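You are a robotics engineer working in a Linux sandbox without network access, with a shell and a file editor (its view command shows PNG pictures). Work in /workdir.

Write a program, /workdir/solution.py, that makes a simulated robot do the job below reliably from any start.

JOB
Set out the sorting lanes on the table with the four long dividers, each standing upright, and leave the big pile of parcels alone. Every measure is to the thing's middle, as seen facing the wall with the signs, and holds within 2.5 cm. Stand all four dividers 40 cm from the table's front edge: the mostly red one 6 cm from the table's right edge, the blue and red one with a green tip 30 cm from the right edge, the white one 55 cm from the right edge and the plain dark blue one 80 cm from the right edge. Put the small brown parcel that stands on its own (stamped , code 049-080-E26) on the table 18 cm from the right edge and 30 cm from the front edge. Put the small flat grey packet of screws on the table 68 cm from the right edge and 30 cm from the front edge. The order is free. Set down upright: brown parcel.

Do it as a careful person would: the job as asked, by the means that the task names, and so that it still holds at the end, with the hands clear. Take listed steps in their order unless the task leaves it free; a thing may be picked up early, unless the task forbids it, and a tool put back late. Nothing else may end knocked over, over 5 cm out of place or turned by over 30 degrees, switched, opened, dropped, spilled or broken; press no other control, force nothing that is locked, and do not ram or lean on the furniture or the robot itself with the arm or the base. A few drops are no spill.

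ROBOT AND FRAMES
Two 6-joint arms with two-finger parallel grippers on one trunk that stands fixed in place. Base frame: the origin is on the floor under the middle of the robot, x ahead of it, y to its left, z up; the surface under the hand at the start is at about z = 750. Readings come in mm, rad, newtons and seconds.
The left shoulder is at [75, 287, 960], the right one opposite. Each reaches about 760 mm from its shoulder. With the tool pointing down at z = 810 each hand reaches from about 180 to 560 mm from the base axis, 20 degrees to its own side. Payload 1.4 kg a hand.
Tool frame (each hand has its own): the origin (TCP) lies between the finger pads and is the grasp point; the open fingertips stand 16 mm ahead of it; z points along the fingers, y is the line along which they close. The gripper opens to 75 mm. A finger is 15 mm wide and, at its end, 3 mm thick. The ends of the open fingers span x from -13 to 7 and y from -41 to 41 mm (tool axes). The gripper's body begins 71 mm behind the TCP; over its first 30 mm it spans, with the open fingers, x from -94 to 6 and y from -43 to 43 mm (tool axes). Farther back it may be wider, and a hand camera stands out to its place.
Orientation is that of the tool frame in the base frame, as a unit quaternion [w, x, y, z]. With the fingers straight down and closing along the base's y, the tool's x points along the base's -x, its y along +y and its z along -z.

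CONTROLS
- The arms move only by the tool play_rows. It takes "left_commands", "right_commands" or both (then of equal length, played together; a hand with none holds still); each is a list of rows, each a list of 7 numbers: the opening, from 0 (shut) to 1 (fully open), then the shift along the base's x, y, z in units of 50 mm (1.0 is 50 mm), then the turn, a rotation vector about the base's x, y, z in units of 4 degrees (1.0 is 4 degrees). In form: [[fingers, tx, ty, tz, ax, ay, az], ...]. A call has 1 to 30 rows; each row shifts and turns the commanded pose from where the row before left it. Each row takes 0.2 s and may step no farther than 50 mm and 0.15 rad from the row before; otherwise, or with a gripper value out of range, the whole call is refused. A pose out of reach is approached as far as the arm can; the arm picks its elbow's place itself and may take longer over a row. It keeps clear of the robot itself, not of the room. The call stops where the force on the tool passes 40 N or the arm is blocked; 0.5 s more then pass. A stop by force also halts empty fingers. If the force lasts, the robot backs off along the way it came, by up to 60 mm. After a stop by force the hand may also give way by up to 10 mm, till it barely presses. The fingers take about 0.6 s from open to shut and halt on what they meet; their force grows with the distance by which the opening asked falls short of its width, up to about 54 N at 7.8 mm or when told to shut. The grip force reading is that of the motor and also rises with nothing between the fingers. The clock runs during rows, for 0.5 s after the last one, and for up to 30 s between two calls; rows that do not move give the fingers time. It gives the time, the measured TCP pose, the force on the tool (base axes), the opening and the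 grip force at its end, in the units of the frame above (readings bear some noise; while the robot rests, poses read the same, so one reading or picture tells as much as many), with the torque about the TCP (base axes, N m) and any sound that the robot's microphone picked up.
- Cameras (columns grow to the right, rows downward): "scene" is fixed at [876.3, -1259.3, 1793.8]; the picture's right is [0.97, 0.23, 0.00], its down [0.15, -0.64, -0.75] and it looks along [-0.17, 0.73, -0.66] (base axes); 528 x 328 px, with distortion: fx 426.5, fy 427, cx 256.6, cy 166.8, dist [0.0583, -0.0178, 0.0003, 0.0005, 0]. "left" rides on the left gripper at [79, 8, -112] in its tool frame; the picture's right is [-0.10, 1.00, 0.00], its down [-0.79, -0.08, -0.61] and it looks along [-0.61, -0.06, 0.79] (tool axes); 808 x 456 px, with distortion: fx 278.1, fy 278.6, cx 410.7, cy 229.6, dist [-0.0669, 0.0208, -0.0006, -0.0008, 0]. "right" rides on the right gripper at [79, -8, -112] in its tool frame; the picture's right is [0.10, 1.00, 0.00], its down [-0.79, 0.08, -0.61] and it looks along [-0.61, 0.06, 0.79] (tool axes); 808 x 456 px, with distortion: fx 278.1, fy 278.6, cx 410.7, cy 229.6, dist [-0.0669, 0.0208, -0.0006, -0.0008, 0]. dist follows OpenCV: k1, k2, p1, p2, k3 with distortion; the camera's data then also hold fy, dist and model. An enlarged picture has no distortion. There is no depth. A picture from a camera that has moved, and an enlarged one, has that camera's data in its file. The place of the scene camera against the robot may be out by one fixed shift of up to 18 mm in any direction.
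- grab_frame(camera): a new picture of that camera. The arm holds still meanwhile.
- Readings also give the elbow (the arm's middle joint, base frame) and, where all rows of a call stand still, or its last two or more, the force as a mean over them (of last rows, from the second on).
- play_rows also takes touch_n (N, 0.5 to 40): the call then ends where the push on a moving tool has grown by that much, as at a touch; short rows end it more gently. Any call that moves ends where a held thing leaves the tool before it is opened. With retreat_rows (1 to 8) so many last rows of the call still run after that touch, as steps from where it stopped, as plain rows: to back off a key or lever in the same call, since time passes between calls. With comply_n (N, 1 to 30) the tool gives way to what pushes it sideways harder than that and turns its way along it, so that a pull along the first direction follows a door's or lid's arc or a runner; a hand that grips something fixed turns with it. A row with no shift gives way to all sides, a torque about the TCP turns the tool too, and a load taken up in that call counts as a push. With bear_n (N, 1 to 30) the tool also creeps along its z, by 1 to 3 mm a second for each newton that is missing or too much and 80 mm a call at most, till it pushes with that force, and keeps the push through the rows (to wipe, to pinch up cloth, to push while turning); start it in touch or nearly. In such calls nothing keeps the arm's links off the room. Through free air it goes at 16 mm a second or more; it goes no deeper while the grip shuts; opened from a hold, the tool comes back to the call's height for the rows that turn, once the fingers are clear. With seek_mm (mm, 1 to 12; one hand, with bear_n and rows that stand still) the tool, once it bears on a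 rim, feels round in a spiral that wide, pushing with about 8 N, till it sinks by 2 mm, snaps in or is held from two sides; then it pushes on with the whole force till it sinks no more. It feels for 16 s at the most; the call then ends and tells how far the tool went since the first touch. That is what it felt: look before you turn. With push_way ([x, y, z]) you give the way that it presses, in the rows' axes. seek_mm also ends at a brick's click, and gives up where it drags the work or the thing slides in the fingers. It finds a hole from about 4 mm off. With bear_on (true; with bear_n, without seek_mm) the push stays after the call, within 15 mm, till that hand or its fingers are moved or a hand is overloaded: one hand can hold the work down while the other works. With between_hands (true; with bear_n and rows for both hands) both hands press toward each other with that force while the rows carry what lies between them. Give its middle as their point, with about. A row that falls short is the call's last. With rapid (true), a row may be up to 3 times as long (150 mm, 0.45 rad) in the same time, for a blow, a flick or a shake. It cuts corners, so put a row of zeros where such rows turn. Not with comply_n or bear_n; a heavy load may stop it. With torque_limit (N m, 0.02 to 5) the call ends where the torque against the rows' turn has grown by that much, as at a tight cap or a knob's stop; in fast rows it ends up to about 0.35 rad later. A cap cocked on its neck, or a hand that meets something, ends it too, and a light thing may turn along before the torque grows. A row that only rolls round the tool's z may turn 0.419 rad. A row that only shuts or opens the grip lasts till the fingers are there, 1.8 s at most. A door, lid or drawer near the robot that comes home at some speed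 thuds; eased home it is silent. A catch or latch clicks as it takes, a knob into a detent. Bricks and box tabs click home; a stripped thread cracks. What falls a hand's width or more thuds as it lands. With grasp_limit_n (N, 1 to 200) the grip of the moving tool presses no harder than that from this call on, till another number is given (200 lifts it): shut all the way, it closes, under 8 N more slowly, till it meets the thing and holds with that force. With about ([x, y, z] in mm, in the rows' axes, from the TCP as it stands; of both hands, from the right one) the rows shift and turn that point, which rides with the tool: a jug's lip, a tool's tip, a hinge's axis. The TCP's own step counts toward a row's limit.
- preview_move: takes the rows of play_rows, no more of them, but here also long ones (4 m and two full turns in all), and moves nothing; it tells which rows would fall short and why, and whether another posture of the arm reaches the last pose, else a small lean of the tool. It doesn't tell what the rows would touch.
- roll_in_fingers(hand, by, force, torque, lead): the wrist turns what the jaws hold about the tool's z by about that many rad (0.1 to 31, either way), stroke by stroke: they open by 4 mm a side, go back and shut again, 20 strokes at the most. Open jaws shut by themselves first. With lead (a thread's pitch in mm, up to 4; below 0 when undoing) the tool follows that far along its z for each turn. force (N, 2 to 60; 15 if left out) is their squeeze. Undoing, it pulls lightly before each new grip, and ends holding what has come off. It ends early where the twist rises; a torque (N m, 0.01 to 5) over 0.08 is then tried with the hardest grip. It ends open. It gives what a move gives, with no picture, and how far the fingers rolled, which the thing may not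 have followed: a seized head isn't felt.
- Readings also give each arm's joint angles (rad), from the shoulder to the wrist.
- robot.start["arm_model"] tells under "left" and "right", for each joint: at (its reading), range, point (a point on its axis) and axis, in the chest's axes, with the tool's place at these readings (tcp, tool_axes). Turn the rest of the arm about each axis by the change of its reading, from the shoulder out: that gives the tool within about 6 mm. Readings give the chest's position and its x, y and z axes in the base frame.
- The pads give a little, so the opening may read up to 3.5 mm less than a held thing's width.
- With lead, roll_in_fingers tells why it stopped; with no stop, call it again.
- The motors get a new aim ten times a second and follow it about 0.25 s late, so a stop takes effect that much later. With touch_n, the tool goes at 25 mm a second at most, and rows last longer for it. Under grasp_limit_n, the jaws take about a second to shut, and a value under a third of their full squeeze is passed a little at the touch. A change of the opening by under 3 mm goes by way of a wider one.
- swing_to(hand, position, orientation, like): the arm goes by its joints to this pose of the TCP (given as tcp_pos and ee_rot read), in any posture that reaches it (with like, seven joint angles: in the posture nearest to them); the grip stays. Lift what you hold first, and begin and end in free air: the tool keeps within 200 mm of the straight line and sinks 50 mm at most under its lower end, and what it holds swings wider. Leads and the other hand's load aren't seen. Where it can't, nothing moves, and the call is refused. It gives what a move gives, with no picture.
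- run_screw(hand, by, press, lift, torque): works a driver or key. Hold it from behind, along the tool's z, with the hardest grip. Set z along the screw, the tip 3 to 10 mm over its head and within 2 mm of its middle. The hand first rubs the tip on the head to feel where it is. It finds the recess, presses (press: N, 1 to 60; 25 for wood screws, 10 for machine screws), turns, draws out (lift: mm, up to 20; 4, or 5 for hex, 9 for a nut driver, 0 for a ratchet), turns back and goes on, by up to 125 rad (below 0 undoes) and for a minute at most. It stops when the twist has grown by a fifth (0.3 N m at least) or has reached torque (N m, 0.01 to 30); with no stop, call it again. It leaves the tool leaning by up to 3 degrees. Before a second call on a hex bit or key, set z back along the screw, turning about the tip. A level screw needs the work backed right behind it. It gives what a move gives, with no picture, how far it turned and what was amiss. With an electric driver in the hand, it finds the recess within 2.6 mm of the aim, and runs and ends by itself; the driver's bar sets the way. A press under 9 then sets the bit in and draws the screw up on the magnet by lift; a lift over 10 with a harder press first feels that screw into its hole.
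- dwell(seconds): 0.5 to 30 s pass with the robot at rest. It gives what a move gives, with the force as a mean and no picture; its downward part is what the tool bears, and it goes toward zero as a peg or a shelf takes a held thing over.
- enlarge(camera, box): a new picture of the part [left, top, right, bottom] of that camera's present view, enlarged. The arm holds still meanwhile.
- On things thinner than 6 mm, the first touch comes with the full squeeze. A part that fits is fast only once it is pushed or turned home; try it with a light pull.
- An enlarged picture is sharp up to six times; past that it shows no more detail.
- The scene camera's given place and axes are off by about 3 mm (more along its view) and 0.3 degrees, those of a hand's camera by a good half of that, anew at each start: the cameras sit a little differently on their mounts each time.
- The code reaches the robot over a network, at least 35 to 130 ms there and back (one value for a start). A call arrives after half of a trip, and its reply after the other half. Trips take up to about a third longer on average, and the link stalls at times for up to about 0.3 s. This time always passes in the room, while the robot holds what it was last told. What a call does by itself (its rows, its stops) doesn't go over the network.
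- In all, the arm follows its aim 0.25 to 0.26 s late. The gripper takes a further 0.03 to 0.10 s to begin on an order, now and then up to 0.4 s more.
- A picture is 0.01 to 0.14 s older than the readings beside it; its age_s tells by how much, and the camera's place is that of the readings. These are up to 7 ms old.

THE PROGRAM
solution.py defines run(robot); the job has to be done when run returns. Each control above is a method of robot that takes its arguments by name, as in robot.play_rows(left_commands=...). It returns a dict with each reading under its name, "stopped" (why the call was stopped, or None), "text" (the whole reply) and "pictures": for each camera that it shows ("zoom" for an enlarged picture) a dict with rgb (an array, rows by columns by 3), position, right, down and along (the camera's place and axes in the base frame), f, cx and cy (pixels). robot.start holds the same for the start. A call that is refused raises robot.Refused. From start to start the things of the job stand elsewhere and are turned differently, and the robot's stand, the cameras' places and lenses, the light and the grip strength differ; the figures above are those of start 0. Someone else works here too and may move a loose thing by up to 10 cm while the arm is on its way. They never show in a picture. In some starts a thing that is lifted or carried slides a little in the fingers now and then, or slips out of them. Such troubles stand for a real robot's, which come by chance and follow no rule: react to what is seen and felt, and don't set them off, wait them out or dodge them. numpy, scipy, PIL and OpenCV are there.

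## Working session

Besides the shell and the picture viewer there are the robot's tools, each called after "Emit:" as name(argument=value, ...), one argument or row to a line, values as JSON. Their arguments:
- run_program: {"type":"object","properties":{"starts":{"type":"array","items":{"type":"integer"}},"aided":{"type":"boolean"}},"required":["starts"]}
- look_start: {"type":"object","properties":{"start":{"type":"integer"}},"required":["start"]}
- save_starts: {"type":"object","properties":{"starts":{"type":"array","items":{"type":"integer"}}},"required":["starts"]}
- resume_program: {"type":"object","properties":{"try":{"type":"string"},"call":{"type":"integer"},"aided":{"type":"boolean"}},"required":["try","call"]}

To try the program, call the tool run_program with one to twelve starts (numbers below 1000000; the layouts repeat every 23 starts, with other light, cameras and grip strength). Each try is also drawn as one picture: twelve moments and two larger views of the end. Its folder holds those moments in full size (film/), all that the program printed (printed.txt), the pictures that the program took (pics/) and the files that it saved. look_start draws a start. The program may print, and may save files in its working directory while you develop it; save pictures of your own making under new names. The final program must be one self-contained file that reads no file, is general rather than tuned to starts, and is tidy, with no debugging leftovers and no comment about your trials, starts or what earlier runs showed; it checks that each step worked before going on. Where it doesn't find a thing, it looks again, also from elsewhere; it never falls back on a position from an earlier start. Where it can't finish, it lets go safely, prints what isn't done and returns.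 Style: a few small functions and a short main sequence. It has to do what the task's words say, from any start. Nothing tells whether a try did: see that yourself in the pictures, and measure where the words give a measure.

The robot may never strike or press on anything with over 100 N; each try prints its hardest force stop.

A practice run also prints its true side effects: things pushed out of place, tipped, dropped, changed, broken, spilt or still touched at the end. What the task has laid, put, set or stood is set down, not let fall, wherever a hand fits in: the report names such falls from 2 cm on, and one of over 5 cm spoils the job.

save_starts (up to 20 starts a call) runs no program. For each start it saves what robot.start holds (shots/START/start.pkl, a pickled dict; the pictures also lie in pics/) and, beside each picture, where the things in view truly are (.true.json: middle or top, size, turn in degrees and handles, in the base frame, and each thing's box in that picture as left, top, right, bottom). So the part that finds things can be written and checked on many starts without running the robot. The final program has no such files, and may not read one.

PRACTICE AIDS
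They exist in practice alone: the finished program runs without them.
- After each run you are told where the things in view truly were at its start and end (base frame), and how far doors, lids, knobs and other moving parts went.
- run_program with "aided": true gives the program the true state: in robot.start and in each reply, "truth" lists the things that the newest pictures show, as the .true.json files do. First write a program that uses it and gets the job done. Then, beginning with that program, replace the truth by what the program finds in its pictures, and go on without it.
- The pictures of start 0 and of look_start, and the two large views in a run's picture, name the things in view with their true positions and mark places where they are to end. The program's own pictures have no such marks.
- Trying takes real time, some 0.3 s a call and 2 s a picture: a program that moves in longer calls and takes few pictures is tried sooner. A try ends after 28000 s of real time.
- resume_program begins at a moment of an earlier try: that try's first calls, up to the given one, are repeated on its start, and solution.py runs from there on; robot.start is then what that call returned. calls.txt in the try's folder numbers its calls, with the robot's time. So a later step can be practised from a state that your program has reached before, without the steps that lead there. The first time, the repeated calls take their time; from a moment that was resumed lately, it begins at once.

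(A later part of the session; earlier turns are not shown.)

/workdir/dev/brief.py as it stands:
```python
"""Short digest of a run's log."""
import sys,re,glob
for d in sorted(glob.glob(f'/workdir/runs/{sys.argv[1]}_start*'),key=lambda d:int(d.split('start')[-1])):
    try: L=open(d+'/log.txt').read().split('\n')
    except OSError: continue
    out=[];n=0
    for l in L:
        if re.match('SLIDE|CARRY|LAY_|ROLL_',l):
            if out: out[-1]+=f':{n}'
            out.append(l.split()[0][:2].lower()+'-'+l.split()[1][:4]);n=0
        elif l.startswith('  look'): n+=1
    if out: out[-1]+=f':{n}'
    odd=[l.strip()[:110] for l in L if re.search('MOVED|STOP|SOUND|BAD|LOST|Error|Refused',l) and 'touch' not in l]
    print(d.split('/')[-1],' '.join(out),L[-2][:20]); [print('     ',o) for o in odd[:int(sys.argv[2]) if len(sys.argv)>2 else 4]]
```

Emit:
run_program(
  starts=[2020,2043,2089,2112,2074,2097,2082,2105,2128,2091,2114,1016],
  aided=true,
)

```text
start 2020: the program ran to its end; ended at 413 s after 337 calls; force stops 0; side effects: none; picture: runs/061_start2020/film.png
truly, at the start (base frame, mm): divider middle [656.0, -307.0, 786.0], turned -92.0 degrees; sorting table top [795.0, 0.0, 750.0], turned -90.0 degrees; parcel middle [350.0, -210.0, 790.0], turned 0.0 degrees; green-tipped divider middle [595.0, 7.0, 786.0], turned -90.0 degrees; divider middle [443.0, 117.0, 761.0], turned -180.0 degrees; screw packet middle [385.0, 269.0, 758.0], turned -69.0 degrees; divider middle [606.0, 422.0, 786.0], turned -90.0 degrees
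truly, at the end (base frame, mm): divider middle [571.0, -449.0, 786.0], turned -91.0 degrees; parcel middle [473.0, -321.0, 790.0], turned -2.0 degrees; green-tipped divider middle [571.0, -206.0, 786.0], turned -91.0 degrees; divider middle [571.0, 46.0, 786.0], turned -90.0 degrees; screw packet middle [470.0, 177.0, 758.0], turned 1.0 degrees; divider middle [569.0, 292.0, 786.0], turned -90.0 degrees

start 2043: the program ran to its end; ended at 388 s after 349 calls; force stops 0; side effects: none; picture: runs/061_start2043/film.png
truly, at the start (base frame, mm): divider middle [656.0, -307.0, 786.0], turned -92.0 degrees; sorting table top [795.0, 0.0, 750.0], turned -90.0 degrees; parcel middle [350.0, -210.0, 790.0], turned 0.0 degrees; green-tipped divider middle [595.0, 7.0, 786.0], turned -90.0 degrees; divider middle [443.0, 117.0, 761.0], turned -180.0 degrees; screw packet middle [385.0, 269.0, 758.0], turned -69.0 degrees; divider middle [606.0, 422.0, 786.0], turned -90.0 degrees
truly, at the end (base frame, mm): divider middle [570.0, -452.0, 786.0], turned -91.0 degrees; sorting table top [795.0, 0.0, 750.0], turned -90.0 degrees; parcel middle [474.0, -327.0, 790.0], turned -1.0 degrees; green-tipped divider middle [569.0, -206.0, 786.0], turned -90.0 degrees; divider middle [571.0, 43.0, 786.0], turned -89.0 degrees; screw packet middle [462.0, 166.0, 758.0], turned -1.0 degrees; divider middle [569.0, 289.0, 786.0], turned -90.0 degrees

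start 2089: the program ran to its end; ended at 454 s after 390 calls; force stops 0; side effects: none; picture: runs/061_start2089/film.png
truly, at the start (base frame, mm): divider middle [656.0, -307.0, 786.0], turned -92.0 degrees; sorting table top [795.0, 0.0, 750.0], turned -90.0 degrees; parcel middle [350.0, -210.0, 790.0], turned 0.0 degrees; green-tipped divider middle [595.0, 7.0, 786.0], turned -90.0 degrees; divider middle [443.0, 117.0, 761.0], turned -180.0 degrees; screw packet middle [385.0, 269.0, 758.0], turned -69.0 degrees; divider middle [606.0, 422.0, 786.0], turned -90.0 degrees
truly, at the end (base frame, mm): divider middle [571.0, -451.0, 786.0], turned -91.0 degrees; parcel middle [473.0, -323.0, 790.0], turned -1.0 degrees; green-tipped divider middle [570.0, -202.0, 786.0], turned -91.0 degrees; divider middle [571.0, 43.0, 786.0], turned -90.0 degrees; screw packet middle [472.0, 175.0, 758.0], turned 1.0 degrees; divider middle [570.0, 290.0, 786.0], turned -90.0 degrees

start 2112: the program ran to its end; ended at 443 s after 396 calls; force stops 0; side effects: none; picture: runs/061_start2112/film.png
truly, at the start (base frame, mm): divider middle [656.0, -307.0, 786.0], turned -92.0 degrees; sorting table top [795.0, 0.0, 750.0], turned -90.0 degrees; parcel middle [350.0, -210.0, 790.0], turned 0.0 degrees; green-tipped divider middle [595.0, 7.0, 786.0], turned -90.0 degrees; divider middle [443.0, 117.0, 761.0], turned -180.0 degrees; screw packet middle [385.0, 269.0, 758.0], turned -69.0 degrees; divider middle [606.0, 422.0, 786.0], turned -90.0 degrees
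truly, at the end (base frame, mm): divider middle [572.0, -451.0, 786.0], turned -91.0 degrees; parcel middle [477.0, -333.0, 790.0], turned -2.0 degrees; green-tipped divider middle [571.0, -205.0, 786.0], turned -91.0 degrees; divider middle [569.0, 36.0, 786.0], turned -90.0 degrees; screw packet middle [466.0, 165.0, 758.0], turned 1.0 degrees; divider middle [569.0, 287.0, 786.0], turned -90.0 degrees

start 2074: the program ran to its end; ended at 409 s after 356 calls; force stops 0; side effects: none; picture: runs/061_start2074/film.png
truly, at the start (base frame, mm): divider middle [686.0, -418.0, 786.0], turned -90.0 degrees; sorting table top [795.0, -50.0, 750.0], turned -90.0 degrees; parcel middle [350.0, -260.0, 790.0], turned 0.0 degrees; green-tipped divider middle [628.0, -70.0, 786.0], turned -90.0 degrees; divider middle [652.0, 84.0, 786.0], turned -90.0 degrees; screw packet middle [432.0, 194.0, 758.0], turned 75.0 degrees; divider middle [291.0, 164.0, 801.0], turned -90.0 degrees
truly, at the end (base frame, mm): divider middle [568.0, -501.0, 786.0], turned -90.0 degrees; sorting table top [795.0, -50.0, 750.0], turned -90.0 degrees; parcel middle [473.0, -379.0, 790.0], turned 0.0 degrees; green-tipped divider middle [570.0, -261.0, 786.0], turned -91.0 degrees; divider middle [571.0, -16.0, 786.0], turned -91.0 degrees; screw packet middle [468.0, 116.0, 758.0], turned -1.0 degrees; divider middle [570.0, 234.0, 786.0], turned -91.0 degrees

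start 2097: the program ran to its end; ended at 410 s after 353 calls; force stops 0; side effects: none; picture: runs/061_start2097/film.png
truly, at the start (base frame, mm): divider middle [686.0, -418.0, 786.0], turned -90.0 degrees; sorting table top [795.0, -50.0, 750.0], turned -90.0 degrees; parcel middle [350.0, -260.0, 790.0], turned 0.0 degrees; green-tipped divider middle [628.0, -70.0, 786.0], turned -90.0 degrees; divider middle [652.0, 84.0, 786.0], turned -90.0 degrees; screw packet middle [432.0, 194.0, 758.0], turned 75.0 degrees; divider middle [291.0, 164.0, 801.0], turned -90.0 degrees
truly, at the end (base frame, mm): divider middle [570.0, -503.0, 786.0], turned -89.0 degrees; sorting table top [795.0, -50.0, 750.0], turned -90.0 degrees; parcel middle [472.0, -379.0, 790.0], turned -2.0 degrees; green-tipped divider middle [569.0, -263.0, 786.0], turned -91.0 degrees; divider middle [570.0, -15.0, 786.0], turned -91.0 degrees; screw packet middle [463.0, 116.0, 758.0], turned -1.0 degrees; divider middle [570.0, 237.0, 786.0], turned -90.0 degrees

start 2082: the program ran to its end; ended at 467 s after 418 calls; force stops 0; side effects: none; picture: runs/061_start2082/film.png
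truly, at the start (base frame, mm): divider middle [433.0, -239.0, 759.0], turned 0.0 degrees; sorting table top [845.0, 50.0, 750.0], turned -90.0 degrees; parcel middle [400.0, -159.0, 790.0], turned -1.0 degrees; green-tipped divider middle [545.0, -11.0, 786.0], turned -90.0 degrees; divider middle [554.0, 211.0, 786.0], turned -90.0 degrees; screw packet middle [493.0, 342.0, 758.0], turned -27.0 degrees; divider middle [701.0, 506.0, 786.0], turned -90.0 degrees
truly, at the end (base frame, mm): divider middle [621.0, -397.0, 786.0], turned -91.0 degrees; parcel middle [522.0, -278.0, 790.0], turned -1.0 degrees; green-tipped divider middle [615.0, -164.0, 786.0], turned -91.0 degrees; divider middle [620.0, 88.0, 786.0], turned -91.0 degrees; screw packet middle [517.0, 220.0, 758.0], turned -1.0 degrees; divider middle [621.0, 340.0, 786.0], turned -89.0 degrees

start 2105: the program ran to its end; ended at 454 s after 417 calls; force stops 0; side effects: none; picture: runs/061_start2105/film.png
truly, at the start (base frame, mm): divider middle [433.0, -239.0, 759.0], turned 0.0 degrees; sorting table top [845.0, 50.0, 750.0], turned -90.0 degrees; parcel middle [400.0, -159.0, 790.0], turned -1.0 degrees; green-tipped divider middle [545.0, -11.0, 786.0], turned -90.0 degrees; divider middle [554.0, 211.0, 786.0], turned -90.0 degrees; screw packet middle [493.0, 342.0, 758.0], turned -27.0 degrees; divider middle [701.0, 506.0, 786.0], turned -90.0 degrees
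truly, at the end (base frame, mm): divider middle [622.0, -399.0, 786.0], turned -91.0 degrees; parcel middle [525.0, -279.0, 790.0], turned 0.0 degrees; green-tipped divider middle [617.0, -163.0, 786.0], turned -92.0 degrees; divider middle [619.0, 88.0, 786.0], turned -91.0 degrees; screw packet middle [518.0, 219.0, 758.0], turned 0.0 degrees; divider middle [622.0, 340.0, 786.0], turned -90.0 degrees

start 2128: the program ran to its end; ended at 451 s after 404 calls; force stops 0; side effects: none; picture: runs/061_start2128/film.png
truly, at the start (base frame, mm): divider middle [433.0, -239.0, 759.0], turned 0.0 degrees; sorting table top [845.0, 50.0, 750.0], turned -90.0 degrees; parcel middle [400.0, -159.0, 790.0], turned -1.0 degrees; green-tipped divider middle [545.0, -11.0, 786.0], turned -90.0 degrees; divider middle [554.0, 211.0, 786.0], turned -90.0 degrees; screw packet middle [493.0, 342.0, 758.0], turned -27.0 degrees; divider middle [701.0, 506.0, 786.0], turned -90.0 degrees
truly, at the end (base frame, mm): divider middle [618.0, -405.0, 786.0], turned -91.0 degrees; parcel middle [523.0, -281.0, 790.0], turned -1.0 degrees; green-tipped divider middle [620.0, -161.0, 786.0], turned -91.0 degrees; divider middle [616.0, 92.0, 786.0], turned -90.0 degrees; screw packet middle [518.0, 220.0, 758.0], turned 0.0 degrees; divider middle [619.0, 341.0, 786.0], turned -89.0 degrees

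start 2091: the program ran to its end; ended at 424 s after 368 calls; force stops 0; side effects: none; picture: runs/061_start2091/film.png
truly, at the start (base frame, mm): divider middle [695.0, -366.0, 786.0], turned -90.0 degrees; sorting table top [795.0, 0.0, 750.0], turned -90.0 degrees; parcel middle [350.0, -210.0, 790.0], turned 0.0 degrees; green-tipped divider middle [541.0, -38.0, 786.0], turned -90.0 degrees; divider middle [598.0, 191.0, 771.0], turned -63.0 degrees; screw packet middle [528.0, 289.0, 758.0], turned -171.0 degrees; divider middle [476.0, 484.0, 786.0], turned -90.0 degrees
truly, at the end (base frame, mm): divider middle [568.0, -454.0, 786.0], turned -91.0 degrees; sorting table top [795.0, 0.0, 750.0], turned -90.0 degrees; parcel middle [472.0, -330.0, 790.0], turned -2.0 degrees; green-tipped divider middle [569.0, -210.0, 786.0], turned -90.0 degrees; divider middle [568.0, 34.0, 786.0], turned -90.0 degrees; screw packet middle [470.0, 175.0, 758.0], turned -180.0 degrees; divider middle [565.0, 288.0, 786.0], turned -89.0 degrees

start 2114: the program ran to its end; ended at 384 s after 359 calls; force stops 0; side effects: none; picture: runs/061_start2114/film.png
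truly, at the start (base frame, mm): divider middle [695.0, -366.0, 786.0], turned -90.0 degrees; sorting table top [795.0, 0.0, 750.0], turned -90.0 degrees; parcel middle [350.0, -210.0, 790.0], turned 0.0 degrees; green-tipped divider middle [541.0, -38.0, 786.0], turned -90.0 degrees; divider middle [598.0, 191.0, 771.0], turned -63.0 degrees; screw packet middle [528.0, 289.0, 758.0], turned -171.0 degrees; divider middle [476.0, 484.0, 786.0], turned -90.0 degrees
truly, at the end (base frame, mm): divider middle [569.0, -454.0, 786.0], turned -92.0 degrees; sorting table top [795.0, 0.0, 750.0], turned -90.0 degrees; parcel middle [471.0, -330.0, 790.0], turned -1.0 degrees; green-tipped divider middle [568.0, -215.0, 786.0], turned -92.0 degrees; divider middle [570.0, 42.0, 786.0], turned -89.0 degrees; screw packet middle [471.0, 176.0, 758.0], turned -179.0 degrees; divider middle [568.0, 287.0, 786.0], turned -91.0 degrees

start 1016: the program ran to its end; ended at 429 s after 360 calls; force stops 0; side effects: none; picture: runs/061_start1016/film.png
truly, at the start (base frame, mm): divider middle [686.0, -418.0, 786.0], turned -90.0 degrees; sorting table top [795.0, -50.0, 750.0], turned -90.0 degrees; parcel middle [350.0, -260.0, 790.0], turned 0.0 degrees; green-tipped divider middle [628.0, -70.0, 786.0], turned -90.0 degrees; divider middle [652.0, 84.0, 786.0], turned -90.0 degrees; screw packet middle [432.0, 194.0, 758.0], turned 75.0 degrees; divider middle [291.0, 164.0, 801.0], turned -90.0 degrees
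truly, at the end (base frame, mm): divider middle [571.0, -500.0, 786.0], turned -90.0 degrees; sorting table top [795.0, -50.0, 750.0], turned -90.0 degrees; parcel middle [473.0, -377.0, 790.0], turned -1.0 degrees; green-tipped divider middle [570.0, -262.0, 786.0], turned -91.0 degrees; divider middle [569.0, -15.0, 786.0], turned -90.0 degrees; screw packet middle [464.0, 116.0, 758.0], turned 0.0 degrees; divider middle [567.0, 233.0, 786.0], turned -91.0 degrees
```

```bash
cd /workdir && cp dev/main_054.py solution.py; python3 dev/brief.py 061 3
```

```text
061_start1016 sl-red:6 ca-parc:3 la-blue:4 sl-gree:6 sl-whit:5 ca-pack:3 ro-blue:3 sl-blue:6 done 1005s
      BAD blue  [562. 374. 772.] 2.6 sh0.85 LYING e[-10.  -2.   1.] ey-0.4 tilt90
      BAD blue  [564. 374. 774.] 2.6 sh0.86 LYING e[-7. -3.  3.] ey-0.4 tilt90
      BAD blue  [563. 374. 775.] 2.6 sh0.85 LYING e[-8. -3.  4.] ey-0.4 tilt90
061_start2020 sl-red:6 ca-parc:3 sl-gree:6 la-whit:4 ro-whit:3 sl-whit:4 ca-pack:3 sl-blue:5 done 1010s
      BAD parce [ 342. -222.  790.] -88.1 sh0.53 e[-8. -5. -0.] ey-88.1 tilt0
061_start2043 sl-red:6 ca-parc:3 sl-gree:7 la-whit:4 ro-whit:3 sl-whit:4 ca-pack:3 sl-blue:5 done 936s
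061_start2074 sl-red:6 ca-parc:3 la-blue:4 sl-gree:6 sl-whit:5 ca-pack:3 ro-blue:3 sl-blue:6 done 979s
061_start2082 ca-parc:5 la-red:4 ro-red:3 sl-red:7 ca-parc:3 sl-gree:7 sl-whit:5 ca-pack:3 sl-blue:7 done 1086s
      MOVED [ 517. -279.  790.] parce [ 540. -277.  790.] 2.7 sh0.41 e[18.  1. -0.] ey3.7 tilt0
061_start2089 sl-red:6 ca-parc:3 sl-gree:6 la-whit:4 la-whit:4 ro-whit:3 sl-whit:4 ca-pack:3 sl-blue:5 done 1059s
061_start2091 sl-red:6 ca-parc:3 sl-gree:6 la-whit:4 ro-whit:3 sl-whit:5 ca-pack:3 sl-blue:9 done 1017s
061_start2097 sl-red:6 ca-parc:3 la-blue:4 sl-gree:6 sl-whit:5 ca-pack:5 ro-blue:3 sl-blue:6 done 999s
061_start2105 ca-parc:5 la-red:4 ro-red:3 sl-red:7 ca-parc:3 sl-gree:6 sl-whit:5 ca-pack:3 sl-blue:7 done 1113s
061_start2112 sl-red:6 ca-parc:5 ca-parc:3 sl-gree:6 la-whit:4 ro-whit:3 sl-whit:5 ca-pack:3 sl-blue:5 done 1097s
061_start2114 sl-red:6 ca-parc:3 sl-gree:6 la-whit:4 ro-whit:3 sl-whit:4 ca-pack:3 sl-blue:9 done 980s
061_start2128 ca-parc:3 la-red:4 ro-red:3 sl-red:6 ca-parc:3 sl-gree:6 sl-whit:5 ca-pack:3 sl-blue:9 done 1125s
      MOVED [ 408. -126.  790.] parce [ 495. -150.  790.] -5.8 sh0.52 e[-5. -1. -0.] ey-5.8 tilt0
```

```bash
cd /workdir && cp dev/main.py dev/main_061.py && cp dev/main.py solution.py && grep -n "sys\|open(\|wrap" solution.py; wc -l solution.py
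```

```text
899 solution.py
```

Emit:
run_program(
  starts=[1024,1025,1026,1027,1028,1029,1030,1031,1032,1033,1034,1039],
)

```text
start 1024: the program ran to its end; ended at 417 s after 386 calls; force stops 0; side effects: none; picture: runs/062_start1024/film.png
truly, at the start (base frame, mm): divider middle [433.0, -239.0, 759.0], turned 0.0 degrees; sorting table top [845.0, 50.0, 750.0], turned -90.0 degrees; parcel middle [400.0, -159.0, 790.0], turned -1.0 degrees; green-tipped divider middle [545.0, -11.0, 786.0], turned -90.0 degrees; divider middle [554.0, 211.0, 786.0], turned -90.0 degrees; screw packet middle [493.0, 342.0, 758.0], turned -27.0 degrees; divider middle [701.0, 506.0, 786.0], turned -90.0 degrees
truly, at the end (base frame, mm): divider middle [621.0, -401.0, 786.0], turned -91.0 degrees; sorting table top [845.0, 50.0, 750.0], turned -90.0 degrees; parcel middle [523.0, -279.0, 790.0], turned 0.0 degrees; green-tipped divider middle [622.0, -157.0, 786.0], turned -90.0 degrees; divider middle [621.0, 91.0, 786.0], turned -90.0 degrees; screw packet middle [518.0, 222.0, 758.0], turned 0.0 degrees; divider middle [622.0, 343.0, 786.0], turned -89.0 degrees

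start 1025: the program ran to its end; ended at 283 s after 267 calls; force stops 0; side effects: none; picture: runs/062_start1025/film.png
truly, at the start (base frame, mm): divider middle [706.0, -244.0, 786.0], turned -90.0 degrees; sorting table top [845.0, 50.0, 750.0], turned -90.0 degrees; parcel middle [400.0, -160.0, 790.0], turned 0.0 degrees; green-tipped divider middle [538.0, -70.0, 786.0], turned -90.0 degrees; divider middle [534.0, 240.0, 786.0], turned -90.0 degrees; screw packet middle [501.0, 358.0, 758.0], turned -36.0 degrees; divider middle [538.0, 485.0, 786.0], turned -90.0 degrees
truly, at the end (base frame, mm): divider middle [625.0, -401.0, 786.0], turned -90.0 degrees; parcel middle [524.0, -283.0, 790.0], turned 0.0 degrees; green-tipped divider middle [621.0, -162.0, 786.0], turned -91.0 degrees; divider middle [622.0, 90.0, 786.0], turned -91.0 degrees; screw packet middle [519.0, 220.0, 758.0], turned -1.0 degrees; divider middle [619.0, 340.0, 786.0], turned -92.0 degrees

start 1026: the program ran to its end; ended at 305 s after 301 calls; force stops 0; side effects: none; picture: runs/062_start1026/film.png
truly, at the start (base frame, mm): divider middle [657.0, -265.0, 786.0], turned -90.0 degrees; sorting table top [795.0, 50.0, 750.0], turned -90.0 degrees; parcel middle [350.0, -160.0, 790.0], turned 0.0 degrees; green-tipped divider middle [668.0, 46.0, 786.0], turned -90.0 degrees; divider middle [695.0, 253.0, 786.0], turned -90.0 degrees; screw packet middle [513.0, 372.0, 758.0], turned -93.0 degrees; divider middle [678.0, 528.0, 786.0], turned -90.0 degrees
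truly, at the end (base frame, mm): divider middle [570.0, -404.0, 786.0], turned -91.0 degrees; sorting table top [795.0, 50.0, 750.0], turned -90.0 degrees; parcel middle [472.0, -284.0, 790.0], turned 0.0 degrees; green-tipped divider middle [569.0, -163.0, 786.0], turned -90.0 degrees; divider middle [571.0, 83.0, 786.0], turned -92.0 degrees; screw packet middle [467.0, 217.0, 758.0], turned 179.0 degrees; divider middle [570.0, 336.0, 786.0], turned -90.0 degrees

start 1027: the program ran to its end; ended at 278 s after 250 calls; force stops 0; side effects: none; picture: runs/062_start1027/film.png
truly, at the start (base frame, mm): divider middle [648.0, -337.0, 786.0], turned -90.0 degrees; sorting table top [845.0, 50.0, 750.0], turned -90.0 degrees; parcel middle [400.0, -160.0, 790.0], turned 0.0 degrees; green-tipped divider middle [569.0, 6.0, 786.0], turned -90.0 degrees; divider middle [641.0, 172.0, 786.0], turned -90.0 degrees; screw packet middle [334.0, 312.0, 758.0], turned 101.0 degrees; divider middle [543.0, 419.0, 786.0], turned -90.0 degrees
truly, at the end (base frame, mm): divider middle [622.0, -397.0, 786.0], turned -91.0 degrees; parcel middle [518.0, -274.0, 790.0], turned -2.0 degrees; green-tipped divider middle [616.0, -160.0, 786.0], turned -91.0 degrees; divider middle [617.0, 86.0, 786.0], turned -90.0 degrees; screw packet middle [518.0, 216.0, 758.0], turned -179.0 degrees; divider middle [618.0, 334.0, 786.0], turned -92.0 degrees

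start 1028: the program ran to its end; ended at 290 s after 274 calls; force stops 0; side effects: none; picture: runs/062_start1028/film.png
truly, at the start (base frame, mm): divider middle [668.0, -333.0, 786.0], turned -90.0 degrees; sorting table top [795.0, 0.0, 750.0], turned -90.0 degrees; parcel middle [350.0, -210.0, 790.0], turned 0.0 degrees; green-tipped divider middle [571.0, -21.0, 786.0], turned -90.0 degrees; divider middle [659.0, 168.0, 786.0], turned -90.0 degrees; screw packet middle [455.0, 326.0, 758.0], turned 17.0 degrees; divider middle [648.0, 453.0, 786.0], turned -90.0 degrees
truly, at the end (base frame, mm): divider middle [571.0, -452.0, 786.0], turned -91.0 degrees; sorting table top [795.0, 0.0, 750.0], turned -90.0 degrees; parcel middle [472.0, -337.0, 790.0], turned -2.0 degrees; green-tipped divider middle [570.0, -214.0, 786.0], turned -91.0 degrees; divider middle [570.0, 36.0, 786.0], turned -91.0 degrees; screw packet middle [469.0, 177.0, 758.0], turned 0.0 degrees; divider middle [569.0, 286.0, 786.0], turned -90.0 degrees

start 1029: the program ran to its end; ended at 286 s after 258 calls; force stops 0; side effects: none; picture: runs/062_start1029/film.png
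truly, at the start (base frame, mm): divider middle [570.0, -348.0, 786.0], turned -90.0 degrees; sorting table top [795.0, 50.0, 750.0], turned -90.0 degrees; parcel middle [350.0, -160.0, 790.0], turned 0.0 degrees; green-tipped divider middle [668.0, -4.0, 786.0], turned -90.0 degrees; divider middle [585.0, 165.0, 786.0], turned -90.0 degrees; screw packet middle [345.0, 317.0, 758.0], turned -32.0 degrees; divider middle [540.0, 455.0, 786.0], turned -90.0 degrees
truly, at the end (base frame, mm): divider middle [572.0, -396.0, 786.0], turned -90.0 degrees; sorting table top [795.0, 50.0, 750.0], turned -90.0 degrees; parcel middle [472.0, -270.0, 790.0], turned -2.0 degrees; green-tipped divider middle [568.0, -156.0, 786.0], turned -91.0 degrees; divider middle [568.0, 87.0, 786.0], turned -90.0 degrees; screw packet middle [468.0, 223.0, 758.0], turned 0.0 degrees; divider middle [567.0, 336.0, 786.0], turned -91.0 degrees

start 1030: the program ran to its end; ended at 270 s after 253 calls; force stops 0; side effects: none; picture: runs/062_start1030/film.png
truly, at the start (base frame, mm): divider middle [620.0, -364.0, 786.0], turned -90.0 degrees; sorting table top [845.0, 0.0, 750.0], turned -90.0 degrees; parcel middle [400.0, -210.0, 790.0], turned 0.0 degrees; green-tipped divider middle [550.0, -74.0, 786.0], turned -90.0 degrees; divider middle [684.0, 157.0, 786.0], turned -90.0 degrees; screw packet middle [347.0, 276.0, 758.0], turned -47.0 degrees; divider middle [580.0, 447.0, 786.0], turned -90.0 degrees
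truly, at the end (base frame, mm): divider middle [621.0, -453.0, 786.0], turned -91.0 degrees; parcel middle [524.0, -329.0, 790.0], turned -1.0 degrees; green-tipped divider middle [620.0, -210.0, 786.0], turned -91.0 degrees; divider middle [619.0, 36.0, 786.0], turned -91.0 degrees; screw packet middle [519.0, 173.0, 758.0], turned 1.0 degrees; divider middle [620.0, 289.0, 786.0], turned -91.0 degrees

start 1031: the program ran to its end; ended at 367 s after 349 calls; force stops 0; side effects: none; picture: runs/062_start1031/film.png
truly, at the start (base frame, mm): divider middle [656.0, -307.0, 786.0], turned -92.0 degrees; sorting table top [795.0, 0.0, 750.0], turned -90.0 degrees; parcel middle [350.0, -210.0, 790.0], turned 0.0 degrees; green-tipped divider middle [595.0, 7.0, 786.0], turned -90.0 degrees; divider middle [443.0, 117.0, 761.0], turned -180.0 degrees; screw packet middle [385.0, 269.0, 758.0], turned -69.0 degrees; divider middle [606.0, 422.0, 786.0], turned -90.0 degrees
truly, at the end (base frame, mm): divider middle [571.0, -451.0, 786.0], turned -91.0 degrees; sorting table top [795.0, 0.0, 750.0], turned -90.0 degrees; parcel middle [472.0, -327.0, 790.0], turned -1.0 degrees; green-tipped divider middle [569.0, -206.0, 786.0], turned -90.0 degrees; divider middle [569.0, 42.0, 786.0], turned -89.0 degrees; screw packet middle [467.0, 173.0, 758.0], turned 0.0 degrees; divider middle [568.0, 287.0, 786.0], turned -91.0 degrees

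start 1032: the program ran to its end; ended at 273 s after 265 calls; force stops 0; side effects: none; picture: runs/062_start1032/film.png
truly, at the start (base frame, mm): divider middle [555.0, -340.0, 786.0], turned -90.0 degrees; sorting table top [745.0, -50.0, 750.0], turned -90.0 degrees; parcel middle [300.0, -260.0, 790.0], turned 0.0 degrees; green-tipped divider middle [654.0, -93.0, 786.0], turned -90.0 degrees; divider middle [670.0, 71.0, 786.0], turned -90.0 degrees; screw packet middle [494.0, 252.0, 758.0], turned -107.0 degrees; divider middle [548.0, 406.0, 786.0], turned -90.0 degrees
truly, at the end (base frame, mm): divider middle [532.0, -501.0, 786.0], turned -91.0 degrees; parcel middle [423.0, -369.0, 790.0], turned -2.0 degrees; green-tipped divider middle [531.0, -257.0, 786.0], turned -91.0 degrees; divider middle [535.0, -7.0, 786.0], turned -90.0 degrees; screw packet middle [421.0, 121.0, 758.0], turned 179.0 degrees; divider middle [530.0, 246.0, 786.0], turned -89.0 degrees

start 1033: the program ran to its end; ended at 391 s after 374 calls; force stops 0; side effects: none; picture: runs/062_start1033/film.png
truly, at the start (base frame, mm): divider middle [695.0, -366.0, 786.0], turned -90.0 degrees; sorting table top [795.0, 0.0, 750.0], turned -90.0 degrees; parcel middle [350.0, -210.0, 790.0], turned 0.0 degrees; green-tipped divider middle [541.0, -38.0, 786.0], turned -90.0 degrees; divider middle [598.0, 191.0, 771.0], turned -63.0 degrees; screw packet middle [528.0, 289.0, 758.0], turned -171.0 degrees; divider middle [476.0, 484.0, 786.0], turned -90.0 degrees
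truly, at the end (base frame, mm): divider middle [569.0, -449.0, 786.0], turned -89.0 degrees; sorting table top [795.0, 0.0, 750.0], turned -90.0 degrees; parcel middle [473.0, -331.0, 790.0], turned -1.0 degrees; green-tipped divider middle [569.0, -212.0, 786.0], turned -91.0 degrees; divider middle [569.0, 33.0, 786.0], turned -90.0 degrees; screw packet middle [471.0, 176.0, 758.0], turned -180.0 degrees; divider middle [567.0, 286.0, 786.0], turned -91.0 degrees

start 1034: the program ran to its end; ended at 287 s after 267 calls; force stops 0; side effects: none; picture: runs/062_start1034/film.png
truly, at the start (base frame, mm): divider middle [675.0, -360.0, 786.0], turned -90.0 degrees; sorting table top [795.0, 0.0, 750.0], turned -90.0 degrees; parcel middle [350.0, -210.0, 790.0], turned 0.0 degrees; green-tipped divider middle [655.0, -141.0, 786.0], turned -90.0 degrees; divider middle [697.0, 189.0, 786.0], turned -90.0 degrees; screw packet middle [289.0, 322.0, 758.0], turned -86.0 degrees; divider middle [595.0, 419.0, 786.0], turned -90.0 degrees
truly, at the end (base frame, mm): divider middle [573.0, -451.0, 786.0], turned -91.0 degrees; parcel middle [473.0, -333.0, 790.0], turned -1.0 degrees; green-tipped divider middle [570.0, -214.0, 786.0], turned -91.0 degrees; divider middle [570.0, 38.0, 786.0], turned -91.0 degrees; screw packet middle [466.0, 166.0, 758.0], turned 0.0 degrees; divider middle [569.0, 289.0, 786.0], turned -90.0 degrees

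start 1039: the program ran to its end; ended at 379 s after 354 calls; force stops 0; side effects: none; picture: runs/062_start1039/film.png
truly, at the start (base frame, mm): divider middle [686.0, -418.0, 786.0], turned -90.0 degrees; sorting table top [795.0, -50.0, 750.0], turned -90.0 degrees; parcel middle [350.0, -260.0, 790.0], turned 0.0 degrees; green-tipped divider middle [628.0, -70.0, 786.0], turned -90.0 degrees; divider middle [652.0, 84.0, 786.0], turned -90.0 degrees; screw packet middle [432.0, 194.0, 758.0], turned 75.0 degrees; divider middle [291.0, 164.0, 801.0], turned -90.0 degrees
truly, at the end (base frame, mm): divider middle [569.0, -502.0, 786.0], turned -90.0 degrees; sorting table top [795.0, -50.0, 750.0], turned -90.0 degrees; parcel middle [473.0, -378.0, 790.0], turned 0.0 degrees; green-tipped divider middle [570.0, -263.0, 786.0], turned -91.0 degrees; divider middle [571.0, -16.0, 786.0], turned -91.0 degrees; screw packet middle [474.0, 112.0, 758.0], turned 0.0 degrees; divider middle [572.0, 232.0, 786.0], turned -89.0 degrees
```

View /workdir/runs/062_start1031/film.png

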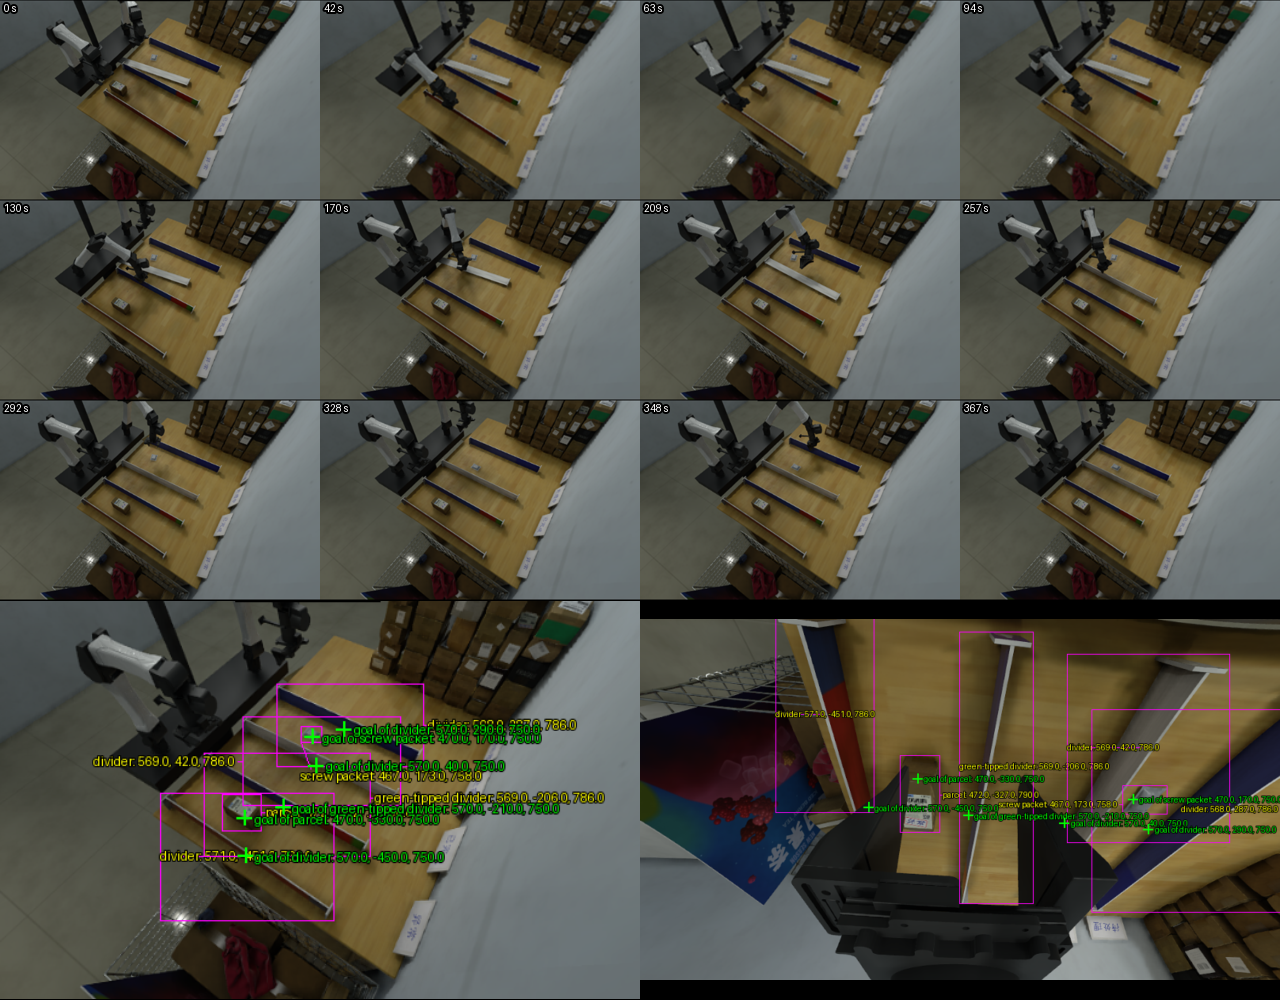

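Emit:
run_program(
  starts=[1035,1036,1037,1038,1040,1041,1042,1043,1044,1045,1046,1054],
)

```text
start 1035: the program ran to its end; ended at 280 s after 259 calls; force stops 0; side effects: none; picture: runs/063_start1035/film.png
truly, at the start (base frame, mm): divider middle [685.0, -332.0, 786.0], turned -90.0 degrees; sorting table top [795.0, -50.0, 750.0], turned -90.0 degrees; parcel middle [350.0, -260.0, 790.0], turned 0.0 degrees; green-tipped divider middle [632.0, -135.0, 786.0], turned -90.0 degrees; divider middle [633.0, 59.0, 786.0], turned -90.0 degrees; screw packet middle [311.0, 254.0, 758.0], turned -10.0 degrees; divider middle [658.0, 401.0, 786.0], turned -90.0 degrees
truly, at the end (base frame, mm): divider middle [573.0, -500.0, 786.0], turned -91.0 degrees; sorting table top [795.0, -50.0, 750.0], turned -90.0 degrees; parcel middle [474.0, -377.0, 790.0], turned -3.0 degrees; green-tipped divider middle [569.0, -256.0, 786.0], turned -90.0 degrees; divider middle [569.0, -11.0, 786.0], turned -91.0 degrees; screw packet middle [468.0, 119.0, 758.0], turned 0.0 degrees; divider middle [570.0, 241.0, 786.0], turned -91.0 degrees

start 1036: the program ran to its end; ended at 322 s after 303 calls; force stops 0; side effects: none; picture: runs/063_start1036/film.png
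truly, at the start (base frame, mm): divider middle [633.0, -294.0, 786.0], turned -90.0 degrees; sorting table top [795.0, 0.0, 750.0], turned -90.0 degrees; parcel middle [350.0, -210.0, 790.0], turned 0.0 degrees; green-tipped divider middle [571.0, -106.0, 786.0], turned -90.0 degrees; divider middle [566.0, 197.0, 786.0], turned -90.0 degrees; screw packet middle [415.0, 309.0, 758.0], turned 90.0 degrees; divider middle [705.0, 475.0, 786.0], turned -90.0 degrees
truly, at the end (base frame, mm): divider middle [568.0, -454.0, 786.0], turned -91.0 degrees; parcel middle [471.0, -330.0, 790.0], turned -1.0 degrees; green-tipped divider middle [567.0, -214.0, 786.0], turned -90.0 degrees; divider middle [569.0, 37.0, 786.0], turned -91.0 degrees; screw packet middle [472.0, 169.0, 758.0], turned -1.0 degrees; divider middle [570.0, 286.0, 786.0], turned -91.0 degrees

start 1037: the program ran to its end; ended at 269 s after 253 calls; force stops 0; side effects: none; picture: runs/063_start1037/film.png
truly, at the start (base frame, mm): divider middle [625.0, -279.0, 786.0], turned -90.0 degrees; sorting table top [745.0, 0.0, 750.0], turned -90.0 degrees; parcel middle [300.0, -210.0, 790.0], turned 0.0 degrees; green-tipped divider middle [534.0, -4.0, 786.0], turned -90.0 degrees; divider middle [537.0, 72.0, 786.0], turned -90.0 degrees; screw packet middle [385.0, 236.0, 758.0], turned 82.0 degrees; divider middle [566.0, 392.0, 786.0], turned -90.0 degrees
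truly, at the end (base frame, mm): divider middle [534.0, -452.0, 786.0], turned -91.0 degrees; parcel middle [425.0, -326.0, 790.0], turned -2.0 degrees; green-tipped divider middle [532.0, -214.0, 786.0], turned -92.0 degrees; divider middle [530.0, 43.0, 786.0], turned -90.0 degrees; screw packet middle [425.0, 175.0, 758.0], turned 0.0 degrees; divider middle [530.0, 286.0, 786.0], turned -91.0 degrees

start 1038: the program ran to its end; ended at 272 s after 266 calls; force stops 0; side effects: none; picture: runs/063_start1038/film.png
truly, at the start (base frame, mm): divider middle [565.0, -365.0, 786.0], turned -90.0 degrees; sorting table top [845.0, -50.0, 750.0], turned -90.0 degrees; parcel middle [400.0, -260.0, 790.0], turned 0.0 degrees; green-tipped divider middle [558.0, -73.0, 786.0], turned -90.0 degrees; divider middle [748.0, 130.0, 786.0], turned -90.0 degrees; screw packet middle [346.0, 273.0, 758.0], turned -74.0 degrees; divider middle [615.0, 362.0, 786.0], turned -90.0 degrees
truly, at the end (base frame, mm): divider middle [620.0, -502.0, 786.0], turned -91.0 degrees; sorting table top [845.0, -50.0, 750.0], turned -90.0 degrees; parcel middle [525.0, -381.0, 790.0], turned -1.0 degrees; green-tipped divider middle [619.0, -256.0, 786.0], turned -91.0 degrees; divider middle [624.0, -14.0, 786.0], turned -91.0 degrees; screw packet middle [518.0, 115.0, 758.0], turned 1.0 degrees; divider middle [621.0, 238.0, 786.0], turned -91.0 degrees

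start 1040: the program ran to its end; ended at 275 s after 279 calls; force stops 0; side effects: none; picture: runs/063_start1040/film.png
truly, at the start (base frame, mm): divider middle [685.0, -302.0, 786.0], turned -90.0 degrees; sorting table top [845.0, 50.0, 750.0], turned -90.0 degrees; parcel middle [400.0, -160.0, 790.0], turned 0.0 degrees; green-tipped divider middle [659.0, -5.0, 786.0], turned -90.0 degrees; divider middle [614.0, 253.0, 786.0], turned -90.0 degrees; screw packet middle [398.0, 381.0, 758.0], turned 54.0 degrees; divider middle [533.0, 529.0, 786.0], turned -90.0 degrees
truly, at the end (base frame, mm): divider middle [618.0, -403.0, 786.0], turned -91.0 degrees; sorting table top [845.0, 50.0, 750.0], turned -90.0 degrees; parcel middle [520.0, -274.0, 790.0], turned 1.0 degrees; green-tipped divider middle [618.0, -159.0, 786.0], turned -90.0 degrees; divider middle [620.0, 85.0, 786.0], turned -91.0 degrees; screw packet middle [518.0, 227.0, 758.0], turned 1.0 degrees; divider middle [615.0, 335.0, 786.0], turned -88.0 degrees

start 1041: the program ran to its end; ended at 269 s after 264 calls; force stops 0; side effects: none; picture: runs/063_start1041/film.png
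truly, at the start (base frame, mm): divider middle [642.0, -386.0, 786.0], turned -90.0 degrees; sorting table top [745.0, 0.0, 750.0], turned -90.0 degrees; parcel middle [300.0, -210.0, 790.0], turned 0.0 degrees; green-tipped divider middle [646.0, -50.0, 786.0], turned -90.0 degrees; divider middle [537.0, 126.0, 786.0], turned -90.0 degrees; screw packet middle [419.0, 282.0, 758.0], turned 37.0 degrees; divider middle [639.0, 399.0, 786.0], turned -90.0 degrees
truly, at the end (base frame, mm): divider middle [527.0, -456.0, 786.0], turned -91.0 degrees; parcel middle [426.0, -337.0, 790.0], turned -1.0 degrees; green-tipped divider middle [530.0, -213.0, 786.0], turned -91.0 degrees; divider middle [531.0, 36.0, 786.0], turned -91.0 degrees; screw packet middle [423.0, 175.0, 758.0], turned 0.0 degrees; divider middle [531.0, 286.0, 786.0], turned -92.0 degrees

start 1042: the program ran to its end; ended at 333 s after 320 calls; force stops 0; side effects: none; picture: runs/063_start1042/film.png
truly, at the start (base frame, mm): divider middle [684.0, -315.0, 786.0], turned -90.0 degrees; sorting table top [845.0, 50.0, 750.0], turned -90.0 degrees; parcel middle [400.0, -160.0, 790.0], turned 0.0 degrees; green-tipped divider middle [656.0, -59.0, 786.0], turned -90.0 degrees; divider middle [714.0, 115.0, 786.0], turned -90.0 degrees; screw packet middle [364.0, 285.0, 758.0], turned -122.0 degrees; divider middle [685.0, 401.0, 786.0], turned -90.0 degrees
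truly, at the end (base frame, mm): divider middle [621.0, -404.0, 786.0], turned -92.0 degrees; sorting table top [845.0, 50.0, 750.0], turned -90.0 degrees; parcel middle [523.0, -275.0, 790.0], turned 0.0 degrees; green-tipped divider middle [618.0, -161.0, 786.0], turned -91.0 degrees; divider middle [621.0, 89.0, 786.0], turned -90.0 degrees; screw packet middle [521.0, 222.0, 758.0], turned -180.0 degrees; divider middle [619.0, 339.0, 786.0], turned -90.0 degrees

start 1043: the program ran to its end; ended at 292 s after 267 calls; force stops 0; side effects: none; picture: runs/063_start1043/film.png
truly, at the start (base frame, mm): divider middle [607.0, -332.0, 786.0], turned -90.0 degrees; sorting table top [795.0, 50.0, 750.0], turned -90.0 degrees; parcel middle [350.0, -160.0, 790.0], turned 0.0 degrees; green-tipped divider middle [674.0, -58.0, 786.0], turned -90.0 degrees; divider middle [659.0, 169.0, 786.0], turned -90.0 degrees; screw packet middle [383.0, 305.0, 758.0], turned -122.0 degrees; divider middle [631.0, 525.0, 786.0], turned -90.0 degrees
truly, at the end (base frame, mm): divider middle [573.0, -402.0, 786.0], turned -90.0 degrees; sorting table top [795.0, 50.0, 750.0], turned -90.0 degrees; parcel middle [473.0, -276.0, 790.0], turned 0.0 degrees; green-tipped divider middle [573.0, -162.0, 786.0], turned -91.0 degrees; divider middle [571.0, 86.0, 786.0], turned -91.0 degrees; screw packet middle [470.0, 225.0, 758.0], turned 179.0 degrees; divider middle [571.0, 341.0, 786.0], turned -90.0 degrees

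start 1044: the program ran to its end; ended at 315 s after 316 calls; force stops 0; side effects: none; picture: runs/063_start1044/film.png
truly, at the start (base frame, mm): divider middle [715.0, -259.0, 786.0], turned -90.0 degrees; sorting table top [845.0, 50.0, 750.0], turned -90.0 degrees; parcel middle [400.0, -160.0, 790.0], turned 0.0 degrees; green-tipped divider middle [649.0, -80.0, 786.0], turned -90.0 degrees; divider middle [569.0, 114.0, 786.0], turned -90.0 degrees; screw packet middle [343.0, 306.0, 758.0], turned 154.0 degrees; divider middle [514.0, 454.0, 786.0], turned -90.0 degrees
truly, at the end (base frame, mm): divider middle [621.0, -404.0, 786.0], turned -91.0 degrees; parcel middle [522.0, -278.0, 790.0], turned 0.0 degrees; green-tipped divider middle [621.0, -160.0, 786.0], turned -90.0 degrees; divider middle [620.0, 91.0, 786.0], turned -89.0 degrees; screw packet middle [519.0, 221.0, 758.0], turned -179.0 degrees; divider middle [622.0, 340.0, 786.0], turned -90.0 degrees

start 1045: the program ran to its end; ended at 351 s after 325 calls; force stops 0; side effects: none; picture: runs/063_start1045/film.png
truly, at the start (base frame, mm): divider middle [546.0, -288.0, 786.0], turned -90.0 degrees; sorting table top [795.0, 50.0, 750.0], turned -90.0 degrees; parcel middle [350.0, -160.0, 790.0], turned 0.0 degrees; green-tipped divider middle [636.0, -50.0, 786.0], turned -90.0 degrees; divider middle [593.0, 217.0, 786.0], turned -90.0 degrees; screw packet middle [339.0, 397.0, 758.0], turned -51.0 degrees; divider middle [460.0, 485.0, 786.0], turned -90.0 degrees
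truly, at the end (base frame, mm): divider middle [572.0, -403.0, 786.0], turned -91.0 degrees; parcel middle [475.0, -276.0, 790.0], turned 0.0 degrees; green-tipped divider middle [570.0, -163.0, 786.0], turned -90.0 degrees; divider middle [570.0, 93.0, 786.0], turned -90.0 degrees; screw packet middle [471.0, 227.0, 758.0], turned 0.0 degrees; divider middle [567.0, 341.0, 786.0], turned -90.0 degrees

start 1046: the program ran to its end; ended at 265 s after 263 calls; force stops 0; side effects: none; picture: runs/063_start1046/film.png
truly, at the start (base frame, mm): divider middle [613.0, -383.0, 786.0], turned -90.0 degrees; sorting table top [745.0, 50.0, 750.0], turned -90.0 degrees; parcel middle [300.0, -160.0, 790.0], turned 0.0 degrees; green-tipped divider middle [601.0, -65.0, 786.0], turned -90.0 degrees; divider middle [650.0, 213.0, 786.0], turned -90.0 degrees; screw packet middle [451.0, 308.0, 758.0], turned 26.0 degrees; divider middle [471.0, 508.0, 786.0], turned -90.0 degrees
truly, at the end (base frame, mm): divider middle [529.0, -401.0, 786.0], turned -91.0 degrees; parcel middle [424.0, -277.0, 790.0], turned 0.0 degrees; green-tipped divider middle [529.0, -163.0, 786.0], turned -92.0 degrees; divider middle [532.0, 88.0, 786.0], turned -91.0 degrees; screw packet middle [422.0, 222.0, 758.0], turned -1.0 degrees; divider middle [531.0, 341.0, 786.0], turned -91.0 degrees

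start 1054: the program ran to its end; ended at 361 s after 342 calls; force stops 0; side effects: none; picture: runs/063_start1054/film.png
truly, at the start (base frame, mm): divider middle [656.0, -307.0, 786.0], turned -92.0 degrees; sorting table top [795.0, 0.0, 750.0], turned -90.0 degrees; parcel middle [350.0, -210.0, 790.0], turned 0.0 degrees; green-tipped divider middle [595.0, 7.0, 786.0], turned -90.0 degrees; divider middle [443.0, 117.0, 761.0], turned -180.0 degrees; screw packet middle [385.0, 269.0, 758.0], turned -69.0 degrees; divider middle [606.0, 422.0, 786.0], turned -90.0 degrees
truly, at the end (base frame, mm): divider middle [571.0, -452.0, 786.0], turned -91.0 degrees; parcel middle [471.0, -324.0, 790.0], turned -1.0 degrees; green-tipped divider middle [571.0, -204.0, 786.0], turned -91.0 degrees; divider middle [569.0, 45.0, 786.0], turned -90.0 degrees; screw packet middle [467.0, 172.0, 758.0], turned 0.0 degrees; divider middle [570.0, 288.0, 786.0], turned -91.0 degrees
```

```bash
cd /workdir && cmp solution.py dev/main_061.py && echo same && python3 -m py_compile solution.py && wc -l solution.py && grep -nE "open\(|truth|pickle|imread|imwrite|np\.load|np\.save" solution.py; grep -nE "^(import|from) " solution.py
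```

```text
same
899 solution.py
7:from itertools import product
9:import cv2
10:import numpy as np
11:from scipy.spatial.transform import Rotation
```

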